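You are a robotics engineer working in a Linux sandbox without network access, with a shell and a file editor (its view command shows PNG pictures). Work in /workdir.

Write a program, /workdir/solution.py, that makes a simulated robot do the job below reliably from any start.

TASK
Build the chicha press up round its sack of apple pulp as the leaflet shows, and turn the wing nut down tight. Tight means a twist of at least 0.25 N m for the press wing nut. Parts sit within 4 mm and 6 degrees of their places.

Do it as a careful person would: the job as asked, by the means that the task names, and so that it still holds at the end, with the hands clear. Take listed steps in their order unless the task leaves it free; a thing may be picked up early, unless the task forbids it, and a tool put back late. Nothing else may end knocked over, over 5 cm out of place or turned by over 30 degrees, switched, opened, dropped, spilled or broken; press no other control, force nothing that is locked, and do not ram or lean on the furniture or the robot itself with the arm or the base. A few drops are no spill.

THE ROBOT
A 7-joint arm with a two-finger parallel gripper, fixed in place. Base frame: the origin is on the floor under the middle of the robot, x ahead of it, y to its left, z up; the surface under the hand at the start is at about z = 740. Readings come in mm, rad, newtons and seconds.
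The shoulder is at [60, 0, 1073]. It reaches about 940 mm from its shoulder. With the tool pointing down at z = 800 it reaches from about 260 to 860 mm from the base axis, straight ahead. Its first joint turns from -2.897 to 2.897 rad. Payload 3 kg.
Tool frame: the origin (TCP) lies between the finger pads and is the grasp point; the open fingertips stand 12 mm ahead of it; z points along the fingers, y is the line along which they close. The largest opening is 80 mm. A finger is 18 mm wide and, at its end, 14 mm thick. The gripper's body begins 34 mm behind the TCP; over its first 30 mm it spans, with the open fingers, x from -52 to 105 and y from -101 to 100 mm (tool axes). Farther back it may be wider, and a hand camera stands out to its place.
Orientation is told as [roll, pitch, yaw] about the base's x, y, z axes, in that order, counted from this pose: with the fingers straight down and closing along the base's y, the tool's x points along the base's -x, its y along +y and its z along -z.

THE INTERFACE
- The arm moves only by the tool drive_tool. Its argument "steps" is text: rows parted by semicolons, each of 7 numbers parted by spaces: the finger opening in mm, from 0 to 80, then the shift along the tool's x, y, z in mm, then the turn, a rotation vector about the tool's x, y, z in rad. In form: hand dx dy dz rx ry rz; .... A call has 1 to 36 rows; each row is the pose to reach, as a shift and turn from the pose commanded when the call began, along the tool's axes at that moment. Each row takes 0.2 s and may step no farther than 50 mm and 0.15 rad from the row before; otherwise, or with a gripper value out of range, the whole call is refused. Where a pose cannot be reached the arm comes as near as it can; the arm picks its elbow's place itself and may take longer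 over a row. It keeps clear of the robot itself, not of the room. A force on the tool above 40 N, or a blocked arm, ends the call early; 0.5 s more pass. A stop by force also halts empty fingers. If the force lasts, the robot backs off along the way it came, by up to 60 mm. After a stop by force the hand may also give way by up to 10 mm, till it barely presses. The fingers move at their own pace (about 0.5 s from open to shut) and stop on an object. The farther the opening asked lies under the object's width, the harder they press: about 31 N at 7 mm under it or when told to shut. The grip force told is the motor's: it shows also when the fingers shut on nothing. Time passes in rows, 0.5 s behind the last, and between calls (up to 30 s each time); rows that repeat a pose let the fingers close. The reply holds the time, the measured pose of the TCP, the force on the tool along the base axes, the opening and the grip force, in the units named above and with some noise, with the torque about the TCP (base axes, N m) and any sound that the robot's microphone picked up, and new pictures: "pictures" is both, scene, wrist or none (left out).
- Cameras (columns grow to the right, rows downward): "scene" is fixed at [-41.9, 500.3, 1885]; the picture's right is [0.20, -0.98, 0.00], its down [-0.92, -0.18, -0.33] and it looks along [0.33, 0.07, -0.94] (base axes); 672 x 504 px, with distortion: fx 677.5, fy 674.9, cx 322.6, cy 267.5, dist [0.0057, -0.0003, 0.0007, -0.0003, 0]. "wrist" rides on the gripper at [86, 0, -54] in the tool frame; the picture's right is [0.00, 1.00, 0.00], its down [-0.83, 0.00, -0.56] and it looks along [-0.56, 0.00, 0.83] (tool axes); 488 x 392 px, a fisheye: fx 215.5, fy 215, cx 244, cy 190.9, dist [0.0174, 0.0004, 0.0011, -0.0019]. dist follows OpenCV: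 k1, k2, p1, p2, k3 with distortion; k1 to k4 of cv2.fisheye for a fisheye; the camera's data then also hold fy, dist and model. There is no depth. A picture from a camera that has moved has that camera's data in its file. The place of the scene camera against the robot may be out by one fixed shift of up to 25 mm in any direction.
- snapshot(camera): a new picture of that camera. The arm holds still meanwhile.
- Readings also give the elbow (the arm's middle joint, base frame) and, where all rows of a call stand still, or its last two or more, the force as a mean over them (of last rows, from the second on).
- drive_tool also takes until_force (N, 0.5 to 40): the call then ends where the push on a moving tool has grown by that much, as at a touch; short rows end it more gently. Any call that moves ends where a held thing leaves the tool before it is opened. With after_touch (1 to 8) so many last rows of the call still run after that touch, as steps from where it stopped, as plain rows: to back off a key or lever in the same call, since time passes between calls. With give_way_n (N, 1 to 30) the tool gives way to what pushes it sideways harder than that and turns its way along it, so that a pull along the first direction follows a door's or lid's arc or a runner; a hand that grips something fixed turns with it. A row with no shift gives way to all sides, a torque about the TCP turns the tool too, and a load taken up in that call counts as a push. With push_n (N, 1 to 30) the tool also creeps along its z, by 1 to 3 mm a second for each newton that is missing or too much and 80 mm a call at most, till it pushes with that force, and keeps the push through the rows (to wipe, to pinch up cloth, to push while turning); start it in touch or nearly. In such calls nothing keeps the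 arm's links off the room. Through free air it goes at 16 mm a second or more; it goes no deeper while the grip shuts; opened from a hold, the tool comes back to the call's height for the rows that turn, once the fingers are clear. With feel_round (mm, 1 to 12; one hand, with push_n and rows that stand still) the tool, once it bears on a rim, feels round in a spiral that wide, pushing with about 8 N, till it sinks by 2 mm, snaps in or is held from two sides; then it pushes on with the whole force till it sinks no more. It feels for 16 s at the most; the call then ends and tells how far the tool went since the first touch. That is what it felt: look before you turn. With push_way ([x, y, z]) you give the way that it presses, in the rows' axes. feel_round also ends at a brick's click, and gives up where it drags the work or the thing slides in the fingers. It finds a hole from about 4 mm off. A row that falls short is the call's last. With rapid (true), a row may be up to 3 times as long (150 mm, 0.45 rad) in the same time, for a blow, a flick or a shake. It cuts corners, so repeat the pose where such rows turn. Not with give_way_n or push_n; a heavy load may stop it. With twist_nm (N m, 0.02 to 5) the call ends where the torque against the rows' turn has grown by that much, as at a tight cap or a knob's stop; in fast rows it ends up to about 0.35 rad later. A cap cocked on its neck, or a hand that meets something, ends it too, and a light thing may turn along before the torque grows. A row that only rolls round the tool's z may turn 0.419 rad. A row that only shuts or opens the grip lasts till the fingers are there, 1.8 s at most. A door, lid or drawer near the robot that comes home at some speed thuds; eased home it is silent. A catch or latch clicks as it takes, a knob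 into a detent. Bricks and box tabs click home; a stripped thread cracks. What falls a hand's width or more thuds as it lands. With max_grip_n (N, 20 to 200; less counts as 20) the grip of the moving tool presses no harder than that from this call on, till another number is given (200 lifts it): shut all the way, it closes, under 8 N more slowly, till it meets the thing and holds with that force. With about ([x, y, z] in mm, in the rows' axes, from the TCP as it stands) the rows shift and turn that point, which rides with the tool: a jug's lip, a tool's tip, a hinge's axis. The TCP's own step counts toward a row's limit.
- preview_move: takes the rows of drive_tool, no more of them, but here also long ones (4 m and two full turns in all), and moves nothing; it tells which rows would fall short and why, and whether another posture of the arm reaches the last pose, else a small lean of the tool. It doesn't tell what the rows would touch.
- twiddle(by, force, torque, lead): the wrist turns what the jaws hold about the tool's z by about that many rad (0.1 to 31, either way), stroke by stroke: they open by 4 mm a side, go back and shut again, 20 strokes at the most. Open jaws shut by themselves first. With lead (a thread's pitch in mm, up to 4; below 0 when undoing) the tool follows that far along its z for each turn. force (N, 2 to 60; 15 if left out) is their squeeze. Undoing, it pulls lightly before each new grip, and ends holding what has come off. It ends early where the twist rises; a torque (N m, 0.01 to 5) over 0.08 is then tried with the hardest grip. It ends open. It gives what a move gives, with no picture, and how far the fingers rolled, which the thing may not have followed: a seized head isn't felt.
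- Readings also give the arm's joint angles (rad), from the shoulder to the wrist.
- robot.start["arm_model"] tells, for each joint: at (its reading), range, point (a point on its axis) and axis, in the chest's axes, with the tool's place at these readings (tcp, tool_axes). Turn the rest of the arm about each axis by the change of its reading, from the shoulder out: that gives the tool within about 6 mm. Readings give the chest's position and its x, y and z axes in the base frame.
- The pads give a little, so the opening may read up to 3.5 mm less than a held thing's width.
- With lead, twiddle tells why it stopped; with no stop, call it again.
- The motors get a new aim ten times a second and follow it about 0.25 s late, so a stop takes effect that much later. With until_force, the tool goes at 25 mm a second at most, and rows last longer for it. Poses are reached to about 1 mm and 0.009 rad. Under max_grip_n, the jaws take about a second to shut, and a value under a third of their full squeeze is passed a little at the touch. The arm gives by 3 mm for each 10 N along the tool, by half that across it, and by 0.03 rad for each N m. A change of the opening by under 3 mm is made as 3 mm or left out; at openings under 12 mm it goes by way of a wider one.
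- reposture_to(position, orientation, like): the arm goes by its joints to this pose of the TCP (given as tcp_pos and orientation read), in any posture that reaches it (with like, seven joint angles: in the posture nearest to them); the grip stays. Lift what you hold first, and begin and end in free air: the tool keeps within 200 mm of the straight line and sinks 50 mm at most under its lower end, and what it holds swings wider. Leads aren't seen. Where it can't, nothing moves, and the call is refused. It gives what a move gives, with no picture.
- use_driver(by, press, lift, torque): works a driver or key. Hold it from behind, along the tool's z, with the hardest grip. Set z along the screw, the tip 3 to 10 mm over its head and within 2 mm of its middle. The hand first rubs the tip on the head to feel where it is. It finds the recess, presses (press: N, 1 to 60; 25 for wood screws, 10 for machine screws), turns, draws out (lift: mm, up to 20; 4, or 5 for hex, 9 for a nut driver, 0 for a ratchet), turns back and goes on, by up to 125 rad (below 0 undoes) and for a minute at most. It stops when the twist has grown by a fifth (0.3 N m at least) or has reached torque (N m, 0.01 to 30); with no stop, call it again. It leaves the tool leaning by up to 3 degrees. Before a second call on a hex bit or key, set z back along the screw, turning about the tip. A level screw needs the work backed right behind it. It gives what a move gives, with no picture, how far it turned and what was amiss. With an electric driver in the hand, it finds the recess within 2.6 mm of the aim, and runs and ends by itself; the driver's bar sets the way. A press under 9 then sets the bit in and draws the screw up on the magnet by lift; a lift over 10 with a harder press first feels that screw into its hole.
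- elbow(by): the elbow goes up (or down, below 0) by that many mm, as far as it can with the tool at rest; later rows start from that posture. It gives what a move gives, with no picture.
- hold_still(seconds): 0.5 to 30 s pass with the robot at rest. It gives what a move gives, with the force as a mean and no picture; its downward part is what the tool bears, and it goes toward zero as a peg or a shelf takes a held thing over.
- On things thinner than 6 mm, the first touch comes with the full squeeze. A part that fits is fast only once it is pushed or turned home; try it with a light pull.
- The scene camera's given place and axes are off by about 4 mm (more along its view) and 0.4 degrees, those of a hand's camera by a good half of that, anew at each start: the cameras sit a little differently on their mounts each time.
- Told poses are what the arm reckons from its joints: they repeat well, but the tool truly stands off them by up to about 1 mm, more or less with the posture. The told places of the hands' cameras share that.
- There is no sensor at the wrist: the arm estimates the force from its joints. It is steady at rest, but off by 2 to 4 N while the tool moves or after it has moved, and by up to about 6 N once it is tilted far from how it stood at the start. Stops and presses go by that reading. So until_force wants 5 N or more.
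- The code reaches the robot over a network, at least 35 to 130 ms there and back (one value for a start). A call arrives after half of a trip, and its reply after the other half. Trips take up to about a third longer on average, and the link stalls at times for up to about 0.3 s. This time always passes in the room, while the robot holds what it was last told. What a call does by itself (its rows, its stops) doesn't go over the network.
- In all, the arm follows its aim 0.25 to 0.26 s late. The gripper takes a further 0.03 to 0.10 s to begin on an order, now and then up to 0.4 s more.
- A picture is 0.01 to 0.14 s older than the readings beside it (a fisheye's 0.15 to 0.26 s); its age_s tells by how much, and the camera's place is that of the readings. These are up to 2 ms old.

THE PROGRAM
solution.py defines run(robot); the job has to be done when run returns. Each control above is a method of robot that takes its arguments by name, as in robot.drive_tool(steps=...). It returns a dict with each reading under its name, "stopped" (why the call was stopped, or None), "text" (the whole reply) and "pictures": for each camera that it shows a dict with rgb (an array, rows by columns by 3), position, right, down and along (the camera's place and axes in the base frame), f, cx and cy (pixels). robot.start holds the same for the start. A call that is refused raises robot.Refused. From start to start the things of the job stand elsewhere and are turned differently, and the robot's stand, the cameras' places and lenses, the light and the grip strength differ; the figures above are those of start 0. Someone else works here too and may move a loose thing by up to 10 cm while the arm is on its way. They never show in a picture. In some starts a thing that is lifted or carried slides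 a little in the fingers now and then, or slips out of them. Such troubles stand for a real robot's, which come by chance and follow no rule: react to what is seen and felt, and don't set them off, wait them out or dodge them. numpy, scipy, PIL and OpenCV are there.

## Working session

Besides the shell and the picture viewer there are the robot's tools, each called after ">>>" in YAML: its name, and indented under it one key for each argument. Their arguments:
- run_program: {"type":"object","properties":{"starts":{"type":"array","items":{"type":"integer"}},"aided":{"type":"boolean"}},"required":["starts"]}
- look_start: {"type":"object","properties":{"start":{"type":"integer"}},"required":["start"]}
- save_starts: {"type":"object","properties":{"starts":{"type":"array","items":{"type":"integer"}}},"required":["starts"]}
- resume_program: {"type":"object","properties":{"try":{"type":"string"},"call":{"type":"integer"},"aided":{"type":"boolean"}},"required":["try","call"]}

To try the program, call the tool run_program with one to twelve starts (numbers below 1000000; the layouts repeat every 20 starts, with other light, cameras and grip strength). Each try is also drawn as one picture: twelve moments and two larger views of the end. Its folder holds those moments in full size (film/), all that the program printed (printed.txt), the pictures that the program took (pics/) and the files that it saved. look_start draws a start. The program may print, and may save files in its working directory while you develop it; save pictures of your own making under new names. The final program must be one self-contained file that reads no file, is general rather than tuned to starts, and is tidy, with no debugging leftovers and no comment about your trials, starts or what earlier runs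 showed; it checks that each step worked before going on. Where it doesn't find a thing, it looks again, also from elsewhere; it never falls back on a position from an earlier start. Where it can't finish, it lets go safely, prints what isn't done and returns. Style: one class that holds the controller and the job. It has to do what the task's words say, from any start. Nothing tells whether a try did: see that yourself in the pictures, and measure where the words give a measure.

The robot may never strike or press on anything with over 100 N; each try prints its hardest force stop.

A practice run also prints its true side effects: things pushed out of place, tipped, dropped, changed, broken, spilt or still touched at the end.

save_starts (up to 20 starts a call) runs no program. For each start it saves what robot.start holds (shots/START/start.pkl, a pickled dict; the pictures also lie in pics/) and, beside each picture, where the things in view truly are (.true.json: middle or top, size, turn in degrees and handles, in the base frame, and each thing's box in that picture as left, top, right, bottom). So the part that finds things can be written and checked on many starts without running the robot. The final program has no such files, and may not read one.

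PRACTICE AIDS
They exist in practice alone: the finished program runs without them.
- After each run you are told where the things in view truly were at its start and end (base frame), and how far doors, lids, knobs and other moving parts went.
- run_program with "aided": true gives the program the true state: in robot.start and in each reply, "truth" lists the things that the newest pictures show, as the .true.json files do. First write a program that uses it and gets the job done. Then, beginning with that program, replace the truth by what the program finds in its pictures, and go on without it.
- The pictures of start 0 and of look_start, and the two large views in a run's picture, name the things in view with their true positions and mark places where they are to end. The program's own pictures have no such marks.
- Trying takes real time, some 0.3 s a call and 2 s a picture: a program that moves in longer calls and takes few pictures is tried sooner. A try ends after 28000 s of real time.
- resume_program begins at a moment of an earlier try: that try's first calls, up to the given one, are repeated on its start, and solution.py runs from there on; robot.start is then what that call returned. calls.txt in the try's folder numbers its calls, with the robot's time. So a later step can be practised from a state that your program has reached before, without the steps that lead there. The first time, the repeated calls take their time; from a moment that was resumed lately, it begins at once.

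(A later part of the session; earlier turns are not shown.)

```bash
cd /workdir && cat src/30_search.py src/40_plan.py
```

```text
    # ------------------------------------------------------------------ finding things

    def spot_press(self, views, cells):
        """The likeliest of these places for the red pan with its sack, and how well it fits."""
        cells = cells[self.colour_share(views, cells + SACK_TOP * Z, WOOD) > 0.3]
        if not len(cells):
            return 0.0, None
        ring = turn(np.outer(np.arange(16) * np.pi / 8, Z)) @ X
        pan, sack, beyond = (self.colour_share(views, cells[:, None] + radius * ring + height * Z, colour).mean(1)
                             for radius, height, colour in ((92, 62, RED), (36, SACK_TOP, WOOD), (118, 68, RED)))
        scores = (pan - beyond) * sack
        return scores.max(), cells[scores > scores.max() - 0.03].mean(0)

    def find_press(self, views, guess):
        score, origin = self.spot_press(views, self.grid(guess, 200, 6) + TABLE * Z)
        if score < 0.25:
            return None
        views = self.nearest_views(views, origin + SACK_TOP * Z, 8)
        press = self.thing('press', (np.eye(3), origin))
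        spins = turn(np.outer(np.radians(np.arange(0, 360, 1.5)), Z))
        feet = np.array([turn(a * Z) @ (r, y, h) for a, h in zip(np.radians([60, 180, 300, 0]), (6, 6, 6, 48))
                         for r in (112, 120) for y in (-8, 8)])
        for reaches in ((6, 4, 3), (3, 2, 1.5)):
            self.fit(press, views, FLAT * [1, 1, 0, 0, 0, 0], reaches)
            scores = self.rate_poses('press', spins, np.tile(press.pose[1], (len(spins), 1)), views, 600)
            scores += 0.3 * self.colour_share(views, feet @ spins.transpose(0, 2, 1) + press.pose[1], RED).mean(1)
            press.pose = spins[scores.argmax()], press.pose[1]
        self.fit(press, views, FLAT, (2, 1.5))
        return press if self.match(press, views).edges > 0.3 else None

    def loose_colour(self, views, colour, centre, radius, heights, step=5):
        """Points above the table that show a colour which no known thing accounts for."""
        cells = self.grid(centre, radius, step) + TABLE * Z
        found = []
        for height in heights:
            points = cells + height * Z
            points = points[self.colour_share(views, points, colour, fresh=True) > 0.65]
            if colour == BROWN:
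                points = points[self.colour_share(views, points + (110 - height) * Z, BROWN) < 0.6]
            found.append(points)
        return np.vstack(found)

    def colour_rating(self, kind, axes, origins, views):
        skin = self.shapes[kind].skin[:12]
        points = (skin[:, :3] - 2.5 * skin[:, 3:]) @ axes.transpose(0, 2, 1) + origins[:, None]
        return self.colour_share(views, points, self.shapes[kind].colour).mean(1)

    def resting_poses(self, kind, rest, views, centre, radius):
        """Many poses in which a thing might rest on the table in this way."""
        form = self.shapes[kind]
        heights = form.cloud @ rest[2]
        spins = turn(np.outer(np.arange(0, form.period if rest[2, 2] > 0.5 else 2 * np.pi, 9 / form.span), Z)) @ rest
        if form.colour is None:
            spins = turn(np.outer(np.radians(np.arange(-15, 16, 2.5)), Z)) @ self.press.pose[0]
            cells = self.grid(centre, radius, 9) + TABLE * Z
            cells = cells[(cells - self.press.pose[1]) @ self.press.pose[0][:, 0] < -100]
        elif form.colour == NEUTRAL:
            cells = self.grid(centre, radius, 4 + form.span // 60) + TABLE * Z
        else:
            cells = self.loose_colour(views, form.colour, centre, radius, [form.middle @ rest[2] - heights.min()])
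        origins = (cells[:, None] - spins @ form.middle).reshape(-1, 3)
        origins[:, 2] = TABLE - heights.min()
        return np.tile(spins, (len(cells), 1, 1)), origins

    def strewn_poses(self, kind, views, centre, radius):
        """Many poses of any turn about the places that show a thing's colour."""
        form = self.shapes[kind]
        cells = self.loose_colour(views, form.colour, centre, radius, np.arange(6, 100, 9))
        if not len(cells):
            return np.zeros((0, 3, 3)), cells
        axes = Rotation.from_quat(self.random.normal(size=(60000, 4))).as_matrix()
        anchors = form.skin[self.random.integers(len(form.skin), size=len(axes))]
        origins = self.random.choice(cells, len(axes)) - np.einsum('nij,nj->ni', axes, anchors[:, :3] - 4 * anchors[:, 3:])
        above = (axes[:, 2] @ form.skin[:60, :3].T).min(1) + origins[:, 2] > TABLE - 4
        return axes[above], origins[above]

    def improve(self, kind, axes, origins, views, slack, count):
        """Breeds the best of many poses; gives the best distinct ones."""
        form = self.shapes[kind]
        coloured = form.colour not in (None, NEUTRAL)

        def rate(samples):
            scores = self.rate_poses(kind, axes, origins, views, samples)
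            return scores + 0.5 * self.colour_rating(kind, axes, origins, views) if coloured else scores

        def distinct(scores, number):
            marks = np.hstack([origins + axes @ form.middle, abs(axes[:, :, form.long_axis]) * 0.6 * form.span])
            chosen, scores = [], scores.copy()
            while len(chosen) < number and np.isfinite(scores.max()):
                chosen.append(scores.argmax())
                scores[np.linalg.norm(marks - marks[chosen[-1]], axis=1) < 12] = -np.inf
            return chosen

        first = self.colour_rating(kind, axes, origins, views) if coloured else rate(14)
        best = np.argsort(-first)[:2500]
        axes, origins = axes[best], origins[best]
        scores = rate(36)
        mask = (slack > 0) * np.repeat([1, 1.5 / form.span], 3)
        for spread, number in zip((4, 3, 2.5, 2, 1.5) if slack.all() else (2.5, 1.5), (50, 35, 25, 20, 15)):
            best = distinct(scores, number // (1 + (not slack.all())) + 2 * count)
            noise = self.random.normal(size=(len(best), 24, 6)) * mask * spread
            noise[:, 0] = 0
            roll = axes[best][:, None, :, form.long_axis] * self.random.normal(size=(len(best), 24, 1)) * 0.1 * spread
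            noise[:, 1:, 3:] += roll[:, 1:] * (slack.all())
            axes = turn(noise[..., 3:].reshape(-1, 3)) @ np.repeat(axes[best], 24, 0)
            origins = (origins[best][:, None] + noise[..., :3]).reshape(-1, 3)
            scores = rate(60)
        return [(axes[k], origins[k]) for k in distinct(scores, 2 * count + 3)]

    def overlaps(self, thing):
        """Whether a thing would lie inside another or in the table."""
        points = thing.shape.skin[:200, :3] @ thing.pose[0].T + thing.pose[1]
        inside = points[:, 2] < TABLE - 4
        for other in self.things:
            if other is not thing and np.linalg.norm(other.pose[1] - thing.pose[1]) < other.shape.size + thing.shape.size:
                local = (points - other.pose[1]) @ other.pose[0]
                inside |= np.min([gap_to(s, local) for s in other.shape.solids], 0) < (1 if other.kind == thing.kind else -2)
        return inside.mean() > 0.12

    def shows_through(self, thing, views):
        """How plainly the edges of known things show where this one, if it were real, would hide them."""
        total = weight = 0.0
        for view, other in itertools.product(views, self.things):
            points, pixels, normals, weights = self.visible_edges(view, other)
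            total += (weights * self.hidden(view, points, [thing])) @ self.edge_match(view, pixels, normals)
            weight += weights @ self.hidden(view, points, [thing])
        return total / (weight + 8)

    def rating(self, thing, views):
        """How sure it is that a thing is where it is thought to be: above 0.4 where it is."""
        match = self.match(thing, views)
        return match.edges * (min(1, match.colour / 0.7) if thing.shape.colour is not None else 1)

    def search(self, kind, count, views, centre, radius, rest):
        """Adds up to so many things of a kind that rest in this way, or lie anyhow where rest is None."""
        slack = FREE if rest is None else FLAT
        self.shade(views)
        axes, origins = (self.strewn_poses(kind, views, centre, radius) if rest is None else
                         self.resting_poses(kind, rest, views, centre, radius))
        rated = []
        for pose in self.improve(kind, axes, origins, views, slack, count) if len(axes) else ():
            thing = self.thing(kind, pose)
            near = self.nearest_views(views, self.middle(thing), 6)
            if near and not self.overlaps(thing):
                self.fit(thing, near, slack, (3, 2, 1.5))
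                if self.rating(thing, near) > 0.25:
                    self.refit(thing, near)
                    rated.append((self.rating(thing, near), len(rated), thing, near))
        for rating, _, thing, near in sorted(rated, reverse=True):
            if count > 0 and rating > SURE and not self.overlaps(thing) and self.shows_through(thing, near) < rating - 0.12:
                thing.score = rating
                self.things.append(thing)
                count -= 1

    def refit(self, thing, views):
        """Fits a thing with all its freedoms; one that rests flat on the table is kept flat."""
        if thing.kind in ('leaflet', 'rack'):
            return self.fit(thing, views, FLAT, (3, 2, 1.5))
        tries = []
        for axes, origin in [thing.pose] + [shifted(thing.pose, rise * Z) for rise in (11,) if thing.kind == 'stave']:
            thing.pose = axes, origin
            self.fit(thing, views, FREE, (3, 2, 1.5))
            self.lay_down(thing, views)
            tries.append((self.rating(thing, views), -len(tries), thing.pose))
        thing.pose = max(tries)[2]

    def lay_down(self, thing, views):
        """Sets a thing flat on the table where it nearly is so."""
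        axes, origin = thing.pose
        up = np.round(axes[2]) * (abs(axes[2]) > np.cos(0.08))
        bottom = (thing.shape.cloud @ up).min()
        if up.any() and abs(self.middle(thing)[2] - thing.shape.middle @ up + bottom - TABLE) < 4.5:
            thing.pose = turn(np.cross(axes @ up, Z)) @ axes, np.r_[origin[:2], TABLE - bottom]
            self.fit(thing, views, FLAT, (2, 1.5))

    @staticmethod
    def middle(thing):
        return thing.pose[0] @ thing.shape.middle + thing.pose[1]

    def missing(self, kind):
        return max(0, STOCK[kind] - sum(t.kind == kind for t in self.things))

    def search_all(self, views, centre, radius, thorough=True):
        """Looks for whatever is missing: upright first, then in other rests, then lying anyhow."""
        for stage in range(3 if thorough else 1):
            for kind in STOCK:
                rests = [self.shapes[kind].rests[:1], self.shapes[kind].rests[1:],
                         [None] * 3 * (self.shapes[kind].colour not in (None, NEUTRAL))][stage]
                for rest in rests:
                    if self.missing(kind):
                        self.search(kind, self.missing(kind), views, centre, radius, rest)

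    # ------------------------------------------------------------------ planning

    def lay_out(self):
        """Where the parts go, in the leaflet's order.

        The way in is a list of (offset outward, rise). A part finds its seat alone from the
        height of its leeway; drops are the heights from which it may be let go by design.
        """
        def place(kind, angle, at, outward, way, leeway, drops=(0,)):
            facing = self.press.pose[0] @ turn(angle * Z)
            return Record(kind=kind, poses=[(facing, self.press.pose[1] + facing @ at)], outward=facing @ outward, way=way,
                          leeway=leeway, drops=drops, parking=False, threaded=kind == 'nut', limit=AWKWARD, tries=0)
        halves = -np.pi / 2, np.pi / 2
        wings = heading(self.press.pose[1] - self.shoulder) - heading(self.press.pose[0][:, 0]) + 1.2
        return [
            *(place('stave', k * np.pi / 5 + np.pi / 2, (0, -POCKET_RADIUS, POCKET_FLOOR + STAVE_LENGTH / 2), -Y,
                    [(4, 125), (0, 28)], 18, (0, *np.arange(7, 16, 1.2))) for k in (-2, -3, -4, 5, 4, -1, 0, 1, 2, 3)),
            place('hoop', 0, (0, 0, HOOP_SEAT), X, [(0, 25)], 11, (1, 3, 6, 8)),
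            *(place('plate', a, (0, 0, SACK_TOP), Y, [(8, 60), (1, 52)], 6) for a in halves),
            *(place('block', a, (21, 0, NOTCH_FLOOR + 22.5), X, [(6, 20), (0, 15)], 3.5) for a in halves),
            place('washer', 0, (0, 0, WASHER_TOP - 12), X, [(0, SPINDLE_TOP - WASHER_TOP + 19)], 20),
            place('nut', wings, (0, 0, THREAD_START), X, [(0, 19)], 4)]

    def reach_table(self, kind, options, poses):
        """The tool poses of these grasps on a part in these poses, with a first cost for each."""
        symmetry = self.grasps[kind][1]
        part_axes = np.concatenate([axes @ symmetry for axes, _ in poses])
        part_origins = np.repeat([origin for _, origin in poses], len(symmetry), 0)
        axes = part_axes @ np.array([g.pose[0] for g in options])[:, None]
        points = np.einsum('sij,gj->gsi', part_axes, [g.pose[1] for g in options]) + part_origins
        tilt = np.arccos(np.clip(-axes[..., 2, 2], -1, 1))
        usable = (tilt < 1.15) & (abs(axes[..., 2, 1]) < 0.8)
        costs = np.full(tilt.shape, np.inf)
        costs[usable] = 4 * tilt[usable] ** 2 + np.max([self.posture(axes[usable], points[usable] + rise * Z).strain
                                                        for rise in (0, 80)], 0)
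        lowest = points[..., 2] + TIP * axes[..., 2, 2] - 9 * abs(axes[..., 2, 0]) - TABLE
        return Record(axes=axes, points=points, costs=costs, lowest=lowest, options=options,
                      part_axes=part_axes, part_origins=part_origins)

    @staticmethod
    def above(pose, rise):
        """A tool pose raised, at first along the steepest way that open fingers come off a part."""
        closing = pose[0][:, 1]
        return shifted(pose, min(rise, 28) * unit(Z - closing[2] * closing) + max(rise - 28, 0) * Z)

    def tightness(self, pose, opening, cloud, ease=0.0):
        """The cost of the gaps that the hand keeps at a pose and on its way up from there."""
        cloud = cloud[np.linalg.norm(cloud - pose[1], axis=1) < 420]
        least = np.inf
        for rises in ((0,), (12, 28, 50, 80)):
            swept = np.vstack([cloud + pose[1] - self.above(pose, rise)[1] for rise in rises])
            least = np.minimum(least, self.room(pose, opening, swept))
            if least[0] < 0.75 - ease or least[1] < 2 - ease:
                return np.inf
        return 0.4 * max(0, 4 - least[0]) + 3 * max(0, 0.75 - least[0]) + 0.3 * max(0, 9 - least[1])

    def blindness(self, tool, part, pose):
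        """The share of a part, in this pose, that other things hide from the hand camera."""
        points = part.shape.skin[:16, :3] @ pose[0].T + pose[1]
        camera = Record(position=compose(tool, self.lens)[1])
        return self.hidden(camera, points, [t for t in self.things if t is not part]).mean()

    def best_stance(self, part, table, index, cloud, spreads, drops, limit, ease=0.0):
        """The cheapest way to have the hand at one grasp of a part: tool pose, part pose, opening and drop."""
        best, width = Record(cost=np.inf), table.options[index].width
        for k in np.argsort(table.costs[index]):
            tool, pose = (table.axes[index, k], table.points[index, k]), (table.part_axes[k], table.part_origins[k])
            if table.costs[index, k] >= min(best.cost, limit):
                break
            if table.lowest[index, k] + max(drops) < 1.5 - ease:
                continue
            least = table.costs[index, k] + 8 * self.blindness(shifted(tool, 25 * Z), part, shifted(pose, 25 * Z)) ** 2
            least += 4 * sum(np.linalg.norm(at - tool[1]) < 40 and (axes * tool[0]).sum() > 2.97 for axes, at in self.mishaps)
            for (rank, spread), drop in itertools.product(enumerate(spreads), drops):
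                cost = least + 0.8 * rank + 0.02 * drop ** 2
                if cost < min(best.cost, limit):
                    cost += self.tightness(shifted(tool, drop * Z), width + spread, cloud, ease)
                    if cost < min(best.cost, limit):
                        best = Record(cost=cost, tool=tool, part=pose, opening=width + spread, drop=drop)
        return best

    def plan(self, part, place):
        """The cheapest grasp that can take a part from where it is to a place, or None."""
        options = self.grasps[part.kind][0]
        pick, put = (self.reach_table(part.kind, options, poses) for poses in ([part.pose], place.poses))
        bounds = np.array([g.cost for g in options]) + pick.costs.min(1) + put.costs.min(1)
        with_part, without_part, best, limit = self.cloud(), self.cloud([part]), None, place.limit
        for index in np.argsort(bounds):
            if bounds[index] >= limit:
                break
            grasp = options[index]
            spare = limit - grasp.cost
            start = self.best_stance(part, pick, index, with_part, (13, 7), (0,), spare - put.costs[index].min())
            end = self.best_stance(part, put, index, without_part, (5,), place.drops, spare - start.cost)
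            if start.cost + end.cost < spare:
                limit = grasp.cost + start.cost + end.cost
                best = Record(part=part, place=place, grasp=grasp, start=start, end=end, cost=limit)
        return best

    def stance_with_held(self, place):
        """How to have the held part at a place, as it now sits in the fingers; None where that can't be done."""
        part, grasp = self.held.part, Record(pose=inverse(self.held.pose), width=self.held.width)
        table = self.reach_table(part.kind, [grasp], place.poses)
        end = self.best_stance(part, table, 0, self.cloud(), (5,), place.drops, 2 * AWKWARD, 1.5)
        return end if np.isfinite(end.cost) else None

    def points_on(self, thing):
        return thing.shape.cloud @ thing.pose[0].T + thing.pose[1]

    def from_press(self, points):
        return np.linalg.norm((points - self.press.pose[1])[..., :2], axis=-1)

    def lying_on(self, part):
        """The loose parts that lie on this one or over it."""
        found = []
        for other in self.loose_parts():
            if other is not part and np.linalg.norm(other.pose[1] - part.pose[1]) < 200:
                local = (self.points_on(other)[:, None] - np.outer(np.arange(8, 60, 6), Z) - part.pose[1]) @ part.pose[0]
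                if min(gap_to(s, local).min() for s in part.shape.solids) < -1.4 and self.middle(other)[2] > self.middle(part)[2]:
                    found.append(other)
        return found

    def open_spots(self, part):
        """A few points on the table, among those seen to bear things, where a part can be taken with ease."""
        hull = cv2.convexHull(np.array(self.seen_on_table, np.float32))
        cells = self.grid(self.press.pose[1], 600, 20)
        cells = cells[[cv2.pointPolygonTest(hull, (x, y), True) > 10 for x, y, _ in cells]]
        cloud = self.cloud([part])
        room = cKDTree(cloud[:, :2]).query(cells[:, :2])[0] - part.shape.span
        tall = cKDTree(cloud[cloud[:, 2] > TABLE + 70, :2]).query(cells[:, :2])[0]
        radius = np.linalg.norm(cells[:, :2] - self.shoulder[:2], axis=1)
        merit = (2 * np.minimum(room, 40) + 0.5 * np.minimum(tall, 190) - 0.4 * np.maximum(abs(radius - 525) - 60, 0)
                 - 0.03 * np.linalg.norm(cells[:, :2] - part.pose[1][:2], axis=1))
        spots = []
        while len(spots) < 3 and np.isfinite(merit).any():
            spots.append(cells[merit.argmax()])
            merit[(np.linalg.norm(cells - spots[-1], axis=1) < 110) | (room < 10)] = -np.inf
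        return spots

    def parkings(self, part, place, rests=None):
        """Ways to set a part down in the open, those first from which it is easiest to bring to its place."""
        now = abs(part.pose[0][2]).argmax()
        rests = sorted(rests or part.shape.rests, key=lambda rest: (rest[2, 2] < 0.5, abs(rest[2]).argmax() == now))
        for rest, spot in itertools.product(rests, self.open_spots(part)):
            spin = heading(spot - self.shoulder)
            if rest[2, 2] > 0.5:
                spin += heading(place.poses[0][0][:, 0]) - heading(place.poses[0][1] - self.shoulder)
            else:
                spin -= heading(rest[:, part.shape.long_axis])
            for spins in ([spin], spin + np.arange(1, 12) * np.pi / 6):
                poses = [(axes, np.r_[(spot - axes @ part.shape.middle)[:2], TABLE - (part.shape.cloud @ axes[2]).min()])
                         for axes in turn(np.outer(spins, Z)) @ rest]
                yield Record(kind=part.kind, poses=poses, outward=X, way=[(0, 15)], leeway=4, drops=(0,),
                             parking=True, threaded=False, limit=2 * AWKWARD)

    def helps(self, part, pose, place):
        """Whether a part in this pose would be out of the way, fit to go to its place, or at least to be stood up."""
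        if part.kind != place.kind:
            return True
        before, part.pose = part.pose, pose
        stands = self.parkings(part, place, part.shape.rests[:1]) if abs(pose[0][2, 2]) < 0.95 else ()
        found = any(self.plan(part, target) for target in itertools.chain([place], stands))
        part.pose = before
        return found

    def next_move(self, parts, place):
        """A plan that brings one of these parts to a place, or else to where it is easier to take; or None."""
        direct = (self.plan(part, place) for part in parts if part.kind == place.kind)
        aside = (self.plan(part, parking) for part in parts for parking in self.parkings(part, place))
        return next(filter(None, direct), None) or next(
            (plan for plan in aside if plan and self.helps(plan.part, plan.end.part, place)), None)

    def plan_shove(self, part, place):
        """The push that frees a part, or else the one that gives it most room; or None."""
        shoves = list(itertools.islice(self.shoves(part), 8))
        helpful = (shove for shove in shoves if self.helps(part, shifted(part.pose, shove.shift), place))
        return next(itertools.chain(helpful, shoves), None)

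    def shoves(self, part):
        """Where the shut fingers may start and end to push a part farther out into the open."""
        others, everything, body, centre = self.cloud([part]), self.cloud(), self.points_on(part), self.middle(part)
        tree = cKDTree(others)
        tall = cKDTree(others[others[:, 2] > TABLE + 40, :2])
        least = min(6, tree.query(body)[0].min() - 1.5)
        pushes = []
        for direction in turn(np.outer(np.arange(24) * np.pi / 12, Z)) @ X:
            for length in range(10, 111, 10):
                moved = centre + length * direction
                if tree.query(body + length * direction)[0].min() < least or not self.in_work_area(moved, 60):
                    break
                gain = tall.query(moved[:2])[0] - tall.query(centre[:2])[0] + 0.25 * length
                gain += 15 * abs(direction @ part.pose[0][:, part.shape.long_axis]) ** 8
                if length >= 40:
                    pushes.append((gain, length, direction))
        outward = unit((centre - self.press.pose[1]) * (1, 1, 0))
        leans = [np.zeros(3)] + [tilt * np.cross(Z, turn(swing * Z) @ outward) for tilt in (0.4, 0.6, 0.8) for swing in (0, 0.6, -0.6)]
        tried = []
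        for _, length, direction in sorted(pushes, key=lambda push: -push[0]):
            if any(direction is other for other in tried):
                continue
            tried.append(direction)
            stances = []
            for lean, quarter in itertools.product(leans, range(4)):
                axes = turn(lean) @ turn((heading(direction) + quarter * np.pi / 2) * Z) @ DOWN
                tip = TABLE + np.clip(0.3 * (centre[2] - TABLE), 3, 10)
                start = axes, np.r_[centre[:2], tip - TIP * axes[2, 2] + 9 * abs(axes[2, 0]) + 14.5 * abs(axes[2, 1])]
                start = shifted(start, -TIP * axes[:, 2] * (1, 1, 0))
                for back in range(0, 130, 5):
                    if self.tightness(shifted(start, -back * direction), 0, body, -4) < np.inf:
                        break
                start, end = shifted(start, -back * direction), shifted(start, (length + 8 - back) * direction)
                cost = self.posture(*start).strain + self.posture(*end).strain + lean @ lean
                if cost < 4:
                    cost += self.tightness(start, 0, everything, -2) + self.tightness(end, 0, others, -2)
                if cost < 8 and min(min(self.room((axes, p), 0, others)) for p in between(start[1], end[1], 20)) > 3:
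                    stances.append((cost, len(stances), start, end))
            if stances:
                _, _, start, end = min(stances)
                yield Record(start=start, end=end, shift=length * direction)
```

```bash
cd /workdir && cat src/45_survey.py
```

```text
    # ------------------------------------------------------------------ looking round

    def vantage(self, point, spin, height=LOOKOUT):
        """A tool pose with a point in the camera's view, at this height above the table or as near it as there is room."""
        facing, cloud = turn((heading(point - self.shoulder) + spin) * Z), self.cloud()
        for level in TABLE + np.r_[np.arange(height, LOOKOUT, 25), LOOKOUT]:
            ahead = self.lens[1][0] - 0.45 * (level - self.lens[1][2] - point[2])
            pose = facing @ DOWN, np.r_[point[:2], level] + ahead * facing[:, 0]
            pose = self.within_reach(self.to_polar(pose, -spin), 300, 670)
            if min(self.room(pose, 80, cloud)) > 20:
                break
        return pose

    def visit(self, poses):
        views = []
        for pose in poses:
            self.travel(pose, 80)
            views.append(self.look())
        return views

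    def circle(self, point, count, height=LOOKOUT):
        """Views of a point from all sides."""
        spins = np.linspace(-1.7, 3.2, count)
        return self.visit([self.vantage(point, spin, height) for spin in (spins if self.joints[6] > -0.8 else spins[::-1])])

    def locate_press(self):
        """Finds the press, calibrates the hand camera on it, and gives the views that this took."""
        pictures = self.robot.start['pictures']
        views = [self.make_view(pictures['wrist'], self.tool), self.make_view(pictures['scene'])]
        self.balance_white(views[:1], self.tool[1])
        cells = self.grid(self.shoulder, 900, 10) + TABLE * Z
        hints = sorted((self.spot_press([view], cells) for view in views), key=lambda hint: -hint[0])
        ring = [np.r_[self.shoulder[:2], TABLE] + turn(azimuth * Z) @ X * 500 for azimuth in (0, 0.7, 1.4, -0.7, -1.4)]
        for point in [point for score, point in hints if score > 0] + ring:
            views = self.visit([self.vantage(point, 0)])
            self.balance_white(views, point)
            score, point = self.spot_press(views, self.grid(point, 400, 8) + TABLE * Z)
            if score > 0.25:
                views += self.circle(point + 80 * Z, 6)
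                self.balance_white(views, point)
                self.press = self.find_press(views, point)
                if self.press:
                    self.things.append(self.press)
                    self.calibrate([self.press], views, (6, 5, 4, 3, 3, 2, 2, 1.5))
                    return views
        raise Trouble('the press was not found')

    def scan_table(self, views=(), twist=0.5):
        """Goes over the table on both sides of the press and takes stock of what lies there."""
        axes, centre = self.press.pose
        spots = [(-120, 230), (-120, 430), (130, 430), (150, 230), (190, 0), (150, -230), (130, -430), (-120, -430), (-120, -230)]
        views = [*views, *self.visit([self.vantage(centre + axes @ (x, y, 30), twist * (-1) ** k)
                                      for k, (x, y) in enumerate(spots)])]
        self.review(views)
        self.search_all(views, centre, 600)
        for thing in [t for t in self.loose_parts() if t.score < 0.6 or not self.lies_flat(t)]:
            if thing.doubtful and self.knows(thing):
                self.inspect(self.middle(thing))
        for point in self.unexplained(views):
            if any(self.missing(kind) for kind in self.grasps):
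                self.inspect(point)
        self.seen_on_table += [self.middle(t)[:2] for t in self.things if t.kind != 'leaflet']

    def inspect(self, point, radius=130):
        """Takes a close look at a place, and settles what lies there."""
        views = self.circle(point, 4, 150)
        for thing in self.loose_parts():
            if np.linalg.norm((self.middle(thing) - point)[:2]) < 65:
                self.refit(thing, views)
                thing.score, thing.doubtful = self.rating(thing, views), False
                if thing.score < 0.5:
                    self.forget(thing)
        self.review(views)
        known = len(self.things)
        self.search_all(views, point, radius)
        for thing in self.things[known:]:
            thing.doubtful = np.linalg.norm((self.middle(thing) - point)[:2]) > 65

    def unexplained(self, views):
        """The middles of the largest patches that have the colour of a missing part."""
        self.shade(views)
        colours = {self.shapes[kind].colour for kind in self.grasps if self.missing(kind)} - {NEUTRAL}
        points = np.vstack([np.zeros((0, 3))] + [self.loose_colour(views, colour, self.press.pose[1], 600, (8, 20, 40), 8)
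                                                 for colour in colours])
        points = points[self.in_work_area(points)]
        patches = []
        while len(points) and len(patches) < 4:
            members = max(cKDTree(points).query_ball_point(points, 45), key=len)
            if len(members) < 8:
                break
            patches.append(points[members].mean(0))
            points = points[np.linalg.norm(points - patches[-1], axis=1) > 90]
        return patches

    def in_work_area(self, points, margin=0):
        return (abs((points - self.press.pose[1]) @ self.press.pose[0])[..., :2] + margin < WORK_AREA).all(-1)

    def review(self, views):
        """Forgets the loose parts that these views show to be gone; gives where they were."""
        gone = []
        for thing in self.loose_parts():
            near = [v for v in self.nearest_views(views, self.middle(thing), 4)
                    if np.linalg.norm(v.position - self.middle(thing)) < 450]
            if near and self.is_gone(thing, near):
                gone.append(self.middle(thing))
                self.forget(thing)
        return gone

    def is_gone(self, thing, views):
        if self.match(thing, views).amount < 0.15 * len(thing.shape.edges) or self.rating(thing, views) > 0.25:
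            return False
        trial = self.thing(thing.kind, thing.pose)
        self.things, things = [t for t in self.things if t is not thing], self.things
        self.fit(trial, views, FLAT / 4, (3, 2))
        gone, self.things = self.rating(trial, views) < 0.25, things
        return gone

    def knows(self, thing):
        return any(t is thing for t in self.things)

    def forget(self, thing):
        self.things = [t for t in self.things if t is not thing]

    def loose_parts(self, kind=None):
        return [t for t in self.things if t.kind in ([kind] if kind else self.grasps)
                and not t.place and not (self.held and t is self.held.part)]

    def lies_flat(self, thing):
        heights = thing.shape.cloud @ thing.pose[0][2] + thing.pose[1][2]
        return abs(thing.pose[0][2]).max() > 0.9999 and abs(heights.min() - TABLE) < 0.5
```

```bash
cd /workdir && cat src/50_job.py
```

```text
    # ------------------------------------------------------------------ handling parts

    def track(self, part, views):
        """Refits a part that is about to be taken."""
        before = part.pose
        self.fit(part, views, FLAT if self.lies_flat(part) else FREE / 2, (5, 3, 2, 1.5))
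        if self.rating(part, views[-1:]) < 0.3 or np.linalg.norm(part.pose[1] - before[1]) > 6:
            self.forget(part)
            raise Trouble(f'the {part.kind} is not where it was')

    def pick(self, plan):
        part, grip, views = plan.part, plan.grasp.pose, []
        part.pose = plan.start.part
        self.travel(self.above(plan.start.tool, 80), plan.start.opening)
        for rise in (28, 0):
            views.append(self.look())
            self.track(part, views)
            goal = self.above(compose(part.pose, grip), rise)
            touched = self.drive([goal, goal], 5, until_force=7)
            if touched and (rise or np.linalg.norm(self.tool[1] - goal[1]) > 2.5):
                raise Trouble(f'the fingers met something on their way to the {part.kind}')
        if not touched:
            self.settle(goal)
        self.grip(part, inverse(grip), plan.grasp.width)
        self.carry([self.above(goal, 28), self.above(goal, 80)], 14)
        self.check_hold()

    def grip(self, part, pose, width):
        """Shuts the fingers on a part that has this pose in the tool's frame."""
        before = self.asked
        self.set_opening(0)
        if not -5 < self.opening - width < 2:
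            self.set_opening(before)
            raise Trouble(f'the fingers did not close on the {part.kind}')
        self.held = Record(part=part, pose=pose, width=width)

    def let_go(self, opening, rise=50):
        self.held = None
        self.set_opening(opening)
        self.drive([self.above(self.tool, 28), self.above(self.tool, rise)], 14)

    def carry(self, poses, pace, **limits):
        if self.drive(poses, pace, **limits):
            raise Trouble(f'the {self.held.part.kind} did not get through ({self.reply["stopped"]})')

    def still_holds(self):
        return self.opening > self.held.width - 6

    def check_hold(self):
        """Finds how the held part sits in the fingers."""
        if not self.still_holds():
            raise Trouble(f'the {self.held.part.kind} slipped out of the fingers')
        part, view = self.held.part, self.look()
        before, tries = part.pose, []
        for reaches in ((4, 3, 2, 1.5), (14, 10, 7, 5, 3, 2, 1.5)):
            part.pose = before
            self.fit(part, [view], IN_HAND, reaches, self.tool)
            tries.append((self.match(part, [view]).edges - 0.03 * len(tries), part.pose))
        edges, part.pose = max(tries, key=lambda entry: entry[0])
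        if edges < 0.45:
            self.hunt(part, [view], IN_HAND * (2, 1, 2, 1, 3, 1), self.tool)
        self.held.pose = compose(inverse(self.tool), part.pose)
        return view

    def tool_for(self, place, end, offset, rise, aside=0):
        """The tool's pose that has the held part so far out from its place, and so far above it."""
        return compose(shifted(end.part, offset * place.outward + rise * Z + aside), inverse(self.held.pose))

    def insert(self, place, end):
        """Brings the held part down into a place, feeling round for the way in where it sticks."""
        part = self.held.part
        self.travel(self.tool_for(place, end, *place.way[0]))
        self.check_hold()
        if len(place.way) > 1:
            self.carry([self.tool_for(place, end, *step) for step in place.way + place.way[-1:]], 5, until_force=8)
            self.check_hold()
        offset, start = place.way[-1]
        for aside in [0, *(turn(k * 2.4 * Z) @ place.outward * (1.2 + 0.25 * k) for k in range(8))]:
            self.settle(self.tool_for(place, end, offset, start, aside))
            self.drive([self.tool_for(place, end, offset, end.drop or -4, aside)] * 2, 2.5, until_force=7)
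            rise = part.pose[1][2] - end.part[1][2]
            if rise < place.leeway:
                return
            start = rise + 3
            self.carry([shifted(self.tool, 3 * Z)], 5)
            self.check_hold()
        raise Trouble(f'the {part.kind} sticks {rise:.0f} mm above its place')

    def put(self, place):
        """Puts the held part in a place; tells whether its hold allowed that."""
        end = self.stance_with_held(place)
        if end is None:
            return False
        part = self.held.part
        self.insert(place, end)
        if place.threaded:
            self.turn_nut()
        else:
            part.pose = end.part
        self.let_go(end.opening)
        return True

    def set_aside(self, place):
        """Sets the held part down in the open."""
        if not any(self.put(parking) for parking in self.parkings(self.held.part, place)):
            raise Trouble(f'there is no way to set the {self.held.part.kind} down')

    def shove(self, part, place):
        """Pushes a part that the fingers can't get round out into the open."""
        shove = self.plan_shove(part, place)
        if shove is None:
            raise Trouble(f'the {part.kind} can be neither taken nor pushed free')
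        self.travel(self.above(shove.start, 80), 0)
        self.track(part, [self.look()])
        if self.drive([self.above(shove.start, 28), shove.start], 5, until_force=7):
            raise Trouble(f'the fingers met something beside the {part.kind}')
        self.drive([shove.end], 5, until_force=10)
        self.forget(part)
        self.drive([shifted(self.tool, -6 * unit(shove.shift))], 5)
        self.back_off()
        self.inspect(self.middle(part) + shove.shift, 150)

    def back_off(self):
        self.drive([self.above(self.tool, 28), self.above(self.tool, np.clip(TABLE + LOOKOUT - self.tool[1][2], 28, 110))], 14)

    # ------------------------------------------------------------------ checking seats

    def seat_of(self, part, place):
        """The pose in which a part would sit in a place, turned most like it is now."""
        axes, origin = place.poses[0]
        if part.kind in ('hoop', 'washer', 'nut'):
            return turn(heading(part.pose[0][:, 0]) * Z), origin
        options = axes @ self.grasps[part.kind][1]
        return options[(options * part.pose[0]).sum((1, 2)).argmax()], origin

    def misfit(self, part, place):
        """How far a part is from its seat in a place, as a share of the 4 mm and 6 degrees that are allowed."""
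        axes, origin = self.seat_of(part, place)
        return max(np.linalg.norm(self.middle(part) - axes @ part.shape.middle - origin) / 4,
                   np.linalg.norm(turn_vector(part.pose[0] @ axes.T)) / np.radians(6))

    def shows_well(self, part, views):
        return self.match(part, views).amount > 0.15 * len(part.shape.edges)

    def seems_seated(self, part, views, tolerance):
        seat = part.pose
        self.fit(part, views, FREE / 2, (5, 3, 2, 1.5))
        seated = self.match(part, views).edges > 0.33 and self.misfit(part, part.place) < tolerance
        part.pose = seat
        return seated

    def press_views(self):
        return self.circle(self.press.pose[1] + SACK_TOP * Z, 4, 255)

    def examine(self, part, place, views):
        """Settles by close views whether a part sits in a place, lies askew about it, or is not there at all."""
        self.forget(part)
        part.pose, part.place = self.seat_of(part, place), None
        part.score = self.hunt(part, views, FREE)
        if part.score > 0.33 and not self.overlaps(part) and self.shows_through(part, views) < part.score - 0.12:
            self.things.append(part)
            if self.misfit(part, place) < 0.8:
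                part.pose, part.place = self.seat_of(part, place), place

    def check_seats(self, newest):
        """Makes sure that the newest part, and those of its kind before it, sit where they were put."""
        views = [self.look()]
        doubted = [part for part in self.things if part.place and part.kind == newest.kind
                   and (part is newest or self.shows_well(part, views)) and not self.seems_seated(part, views, 0.65)]
        views = self.press_views() if doubted else views
        for part in doubted:
            self.examine(part, part.place, views)
        if not all(part.place for part in doubted):
            raise Trouble(f'a {newest.kind} does not sit in its place')

    def check_press(self):
        """Tells of the parts under the nut that can be seen to be out of their places."""
        views = self.press_views()
        for part in self.things:
            if part.place and not part.place.threaded and self.shows_well(part, views) and not self.seems_seated(part, views, 1):
                print(f'Not sure: a {part.kind} seems to have left its place.')

    # ------------------------------------------------------------------ the wing nut

    def spin_round(self, angle, step, **limits):
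        """Turns the tool clockwise round the spindle, so far in each row; tells whether it was stopped."""
        axes, arm = self.tool[0], (self.tool[1] - self.press.pose[1]) * (1, 1, 0)
        angles = np.linspace(0, angle, int(np.ceil(abs(angle) / step)) + 1)[1:37]
        return self.send([np.r_[(turn(-a * Z) @ arm - arm) @ axes, -a * axes[2]] for a in angles], **limits)

    def turn_nut(self):
        """Turns the held nut, with a light push, as far as the wrist goes; tells whether it met resistance."""
        return self.spin_round(max(self.roll_range[1] - 1.05 - self.joints[6], 0.5), 0.12, push_n=6, twist_nm=0.3)

    def find_wings(self, nut):
        """Finds how the nut is turned and how high it sits; tells by how much that turn is not the expected one."""
        views, expected = [self.look()], heading(nut.pose[0][:, 0])
        origin = np.r_[self.press.pose[1][:2], nut.pose[1][2]]
        spins = turn(np.outer(expected + np.linspace(-np.pi / 2, np.pi / 2, 81), Z))
        nut.pose = spins[self.rate_poses('nut', spins, np.tile(origin, (len(spins), 1)), views, 300).argmax()], origin
        self.fit(nut, views, np.array([0, 0, 2, 0, 0, 0.2]))
        if self.match(nut, views).edges < 0.3:
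            raise Trouble('the wing nut does not show on the spindle')
        return abs(wrap(heading(nut.pose[0][:, 0]) - expected))

    def straddle(self, nut, opening, lead):
        """Lowers the fingers on both sides of the hub, turned so far toward the wings, with the wrist wound back."""
        azimuth = heading(nut.pose[1] - self.shoulder)
        pose = turn((azimuth + (heading(nut.pose[0][:, 0]) - lead - azimuth) % np.pi) * Z) @ DOWN, nut.pose[1] + 18 * Z
        self.travel(shifted(pose, 30 * Z), opening)
        if self.drive([pose, pose], 6, until_force=7):
            raise Trouble('the fingers met the wings of the nut')
        self.settle(pose)

    def run_down(self, nut):
        """Gives the nut a stroke by its hub, which slips in the fingers before it can be overdone."""
        self.straddle(nut, 50, 0)
        self.grip(nut, compose(inverse(self.tool), nut.pose), 36)
        resisted = self.turn_nut()
        self.let_go(50, 36)
        return resisted

    def push_wings(self, nut):
        """Pushes the wings round with open fingers, in small steps; tells whether the nut took the full twist."""
        self.straddle(nut, 70, 0.95)
        idle, twists = self.reply['wrist_torque'][2], [0.0, 0.0]
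        while min(twists[-2:]) < TWIST and len(twists) < 40 and self.joints[6] < self.roll_range[1] - 0.5:
            self.spin_round(0.04, 0.02)
            twists.append(self.reply['wrist_torque'][2] - idle)
        self.spin_round(-0.15, 0.04)
        self.let_go(70, 36)
        return min(twists[-2:]) >= TWIST

    def tighten(self, nut):
        """Runs the nut down onto the washer and turns it tight."""
        resisted = False
        for _ in range(40):
            try:
                resisted = self.find_wings(nut) > 0.3 or resisted
                if not resisted or nut.pose[1][2] > TABLE + WASHER_TOP + 7:
                    resisted = self.run_down(nut)
                elif self.push_wings(nut):
                    return
                else:
                    resisted = False
            except Trouble as trouble:
                print(f'Trying again: {trouble}.')
                self.let_go(max(self.asked, 50))
                self.travel(self.vantage(nut.pose[1], self.random.uniform(-1, 2.5), 270))
        raise Trouble('the wing nut does not get tight')

    # ------------------------------------------------------------------ the job

    def open_places(self):
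        return [place for place in self.places if not any(thing.place is place for thing in self.things)]

    def candidates(self, place):
        """The parts to move next: those in the way on the press, else those of the place's kind."""
        def rank(part):
            return abs(part.pose[0][2, 2]) < 0.95, self.from_press(self.middle(part))
        if self.missing(place.kind):
            self.scan_table(twist=self.random.uniform(-1.5, 1.5))
        parts = sorted(self.loose_parts(place.kind), key=rank)
        strays = [part for part in self.loose_parts() if (self.from_press(self.points_on(part)) < 78).any()]
        return strays or [part for part in parts if not self.lying_on(part)] or [
            other for part in parts for other in self.lying_on(part)]

    def attempt(self, place):
        """Brings a part to a place, or at least to where it is easier to take."""
        self.rest_arm()
        parts = self.candidates(place)
        if not parts:
            raise Trouble(f'no {place.kind} is to be found')
        plan = self.next_move(parts, place)
        if plan is None:
            return self.shove(parts[0], place)
        self.pick(plan)
        if not self.put(plan.place):
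            self.set_aside(place)
        elif plan.place is place:
            plan.part.place = place
            self.check_seats(plan.part)

    def recover(self, place):
        """After a mishap, gets the hand free and empty, and takes stock again."""
        point = np.r_[self.tool[1][:2], TABLE + 30]
        self.mishaps.append(self.tool)
        if self.held and not self.still_holds():
            self.forget(self.held.part)
            self.held = None
        self.back_off()
        if self.held:
            self.set_aside(place)
        if self.from_press(point) < 150:
            self.examine(self.thing(place.kind, place.poses[0]), place, self.press_views())
        self.inspect(point, 220)

    def rest_arm(self):
        """Brings the elbow back up, high above the table, where it has drifted aside."""
        joints = self.posture(*self.tool).joints
        if abs((self.reply['elbow'] - self.shoulder) @ turn(joints[0] * Z) @ Y) < 60:
            return
        self.travel(self.vantage(self.tool[1], np.clip(self.to_polar(self.tool, self.joints[6])[5], -1.5, 3)))
        with contextlib.suppress(self.robot.Refused):
            self.note(self.robot.reposture_to(position=self.reply['tcp_pos'], orientation=self.reply['orientation'],
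                                              like=self.posture(*self.tool).joints.tolist()))

    def assemble(self):
        """Fills the places in their order, whatever comes in between."""
        upset = False
        while self.open_places():
            place = self.open_places()[0]
            if place.tries == 20:
                raise Trouble(f'a {place.kind} could not be put in its place')
            place.limit = AWKWARD + (0 if place.threaded else 2 * place.tries)
            place.tries += 1
            try:
                (self.recover if upset else self.attempt)(place)
                upset = False
            except (Trouble, self.robot.Refused) as trouble:
                print(f'Trying again: {trouble}.')
                upset = True

    def withdraw(self):
        """Sets down what is still held, and takes the hand clear."""
        if self.held and self.still_holds():
            with contextlib.suppress(Trouble):
                self.back_off()
                self.set_aside(self.open_places()[0])
        if self.held:
            self.drive([shifted(self.tool, (TABLE - self.tool[1][2]) * Z)], 5, until_force=7)
            self.let_go(self.opening + 10)
        if self.tool[1][2] < TABLE + LOOKOUT - 5:
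            self.back_off()

    def build(self):
        try:
            self.scan_table(self.locate_press())
            self.places = self.lay_out()
            self.assemble()
            self.tighten(next(thing for thing in self.things if thing.place is self.places[-1]))
        except (Trouble, self.robot.Refused) as trouble:
            left = ', '.join(place.kind for place in self.open_places()) if self.places else 'all'
            print(f'Giving up: {trouble}.\nNot done: the wing nut is not tight. Parts not in place: {left or "none"}.')
        else:
            print('The press is built and its wing nut is tight.')
            with contextlib.suppress(Trouble):
                self.check_press()
        self.withdraw()


def run(robot):
    PressBuilder(robot).build()
```

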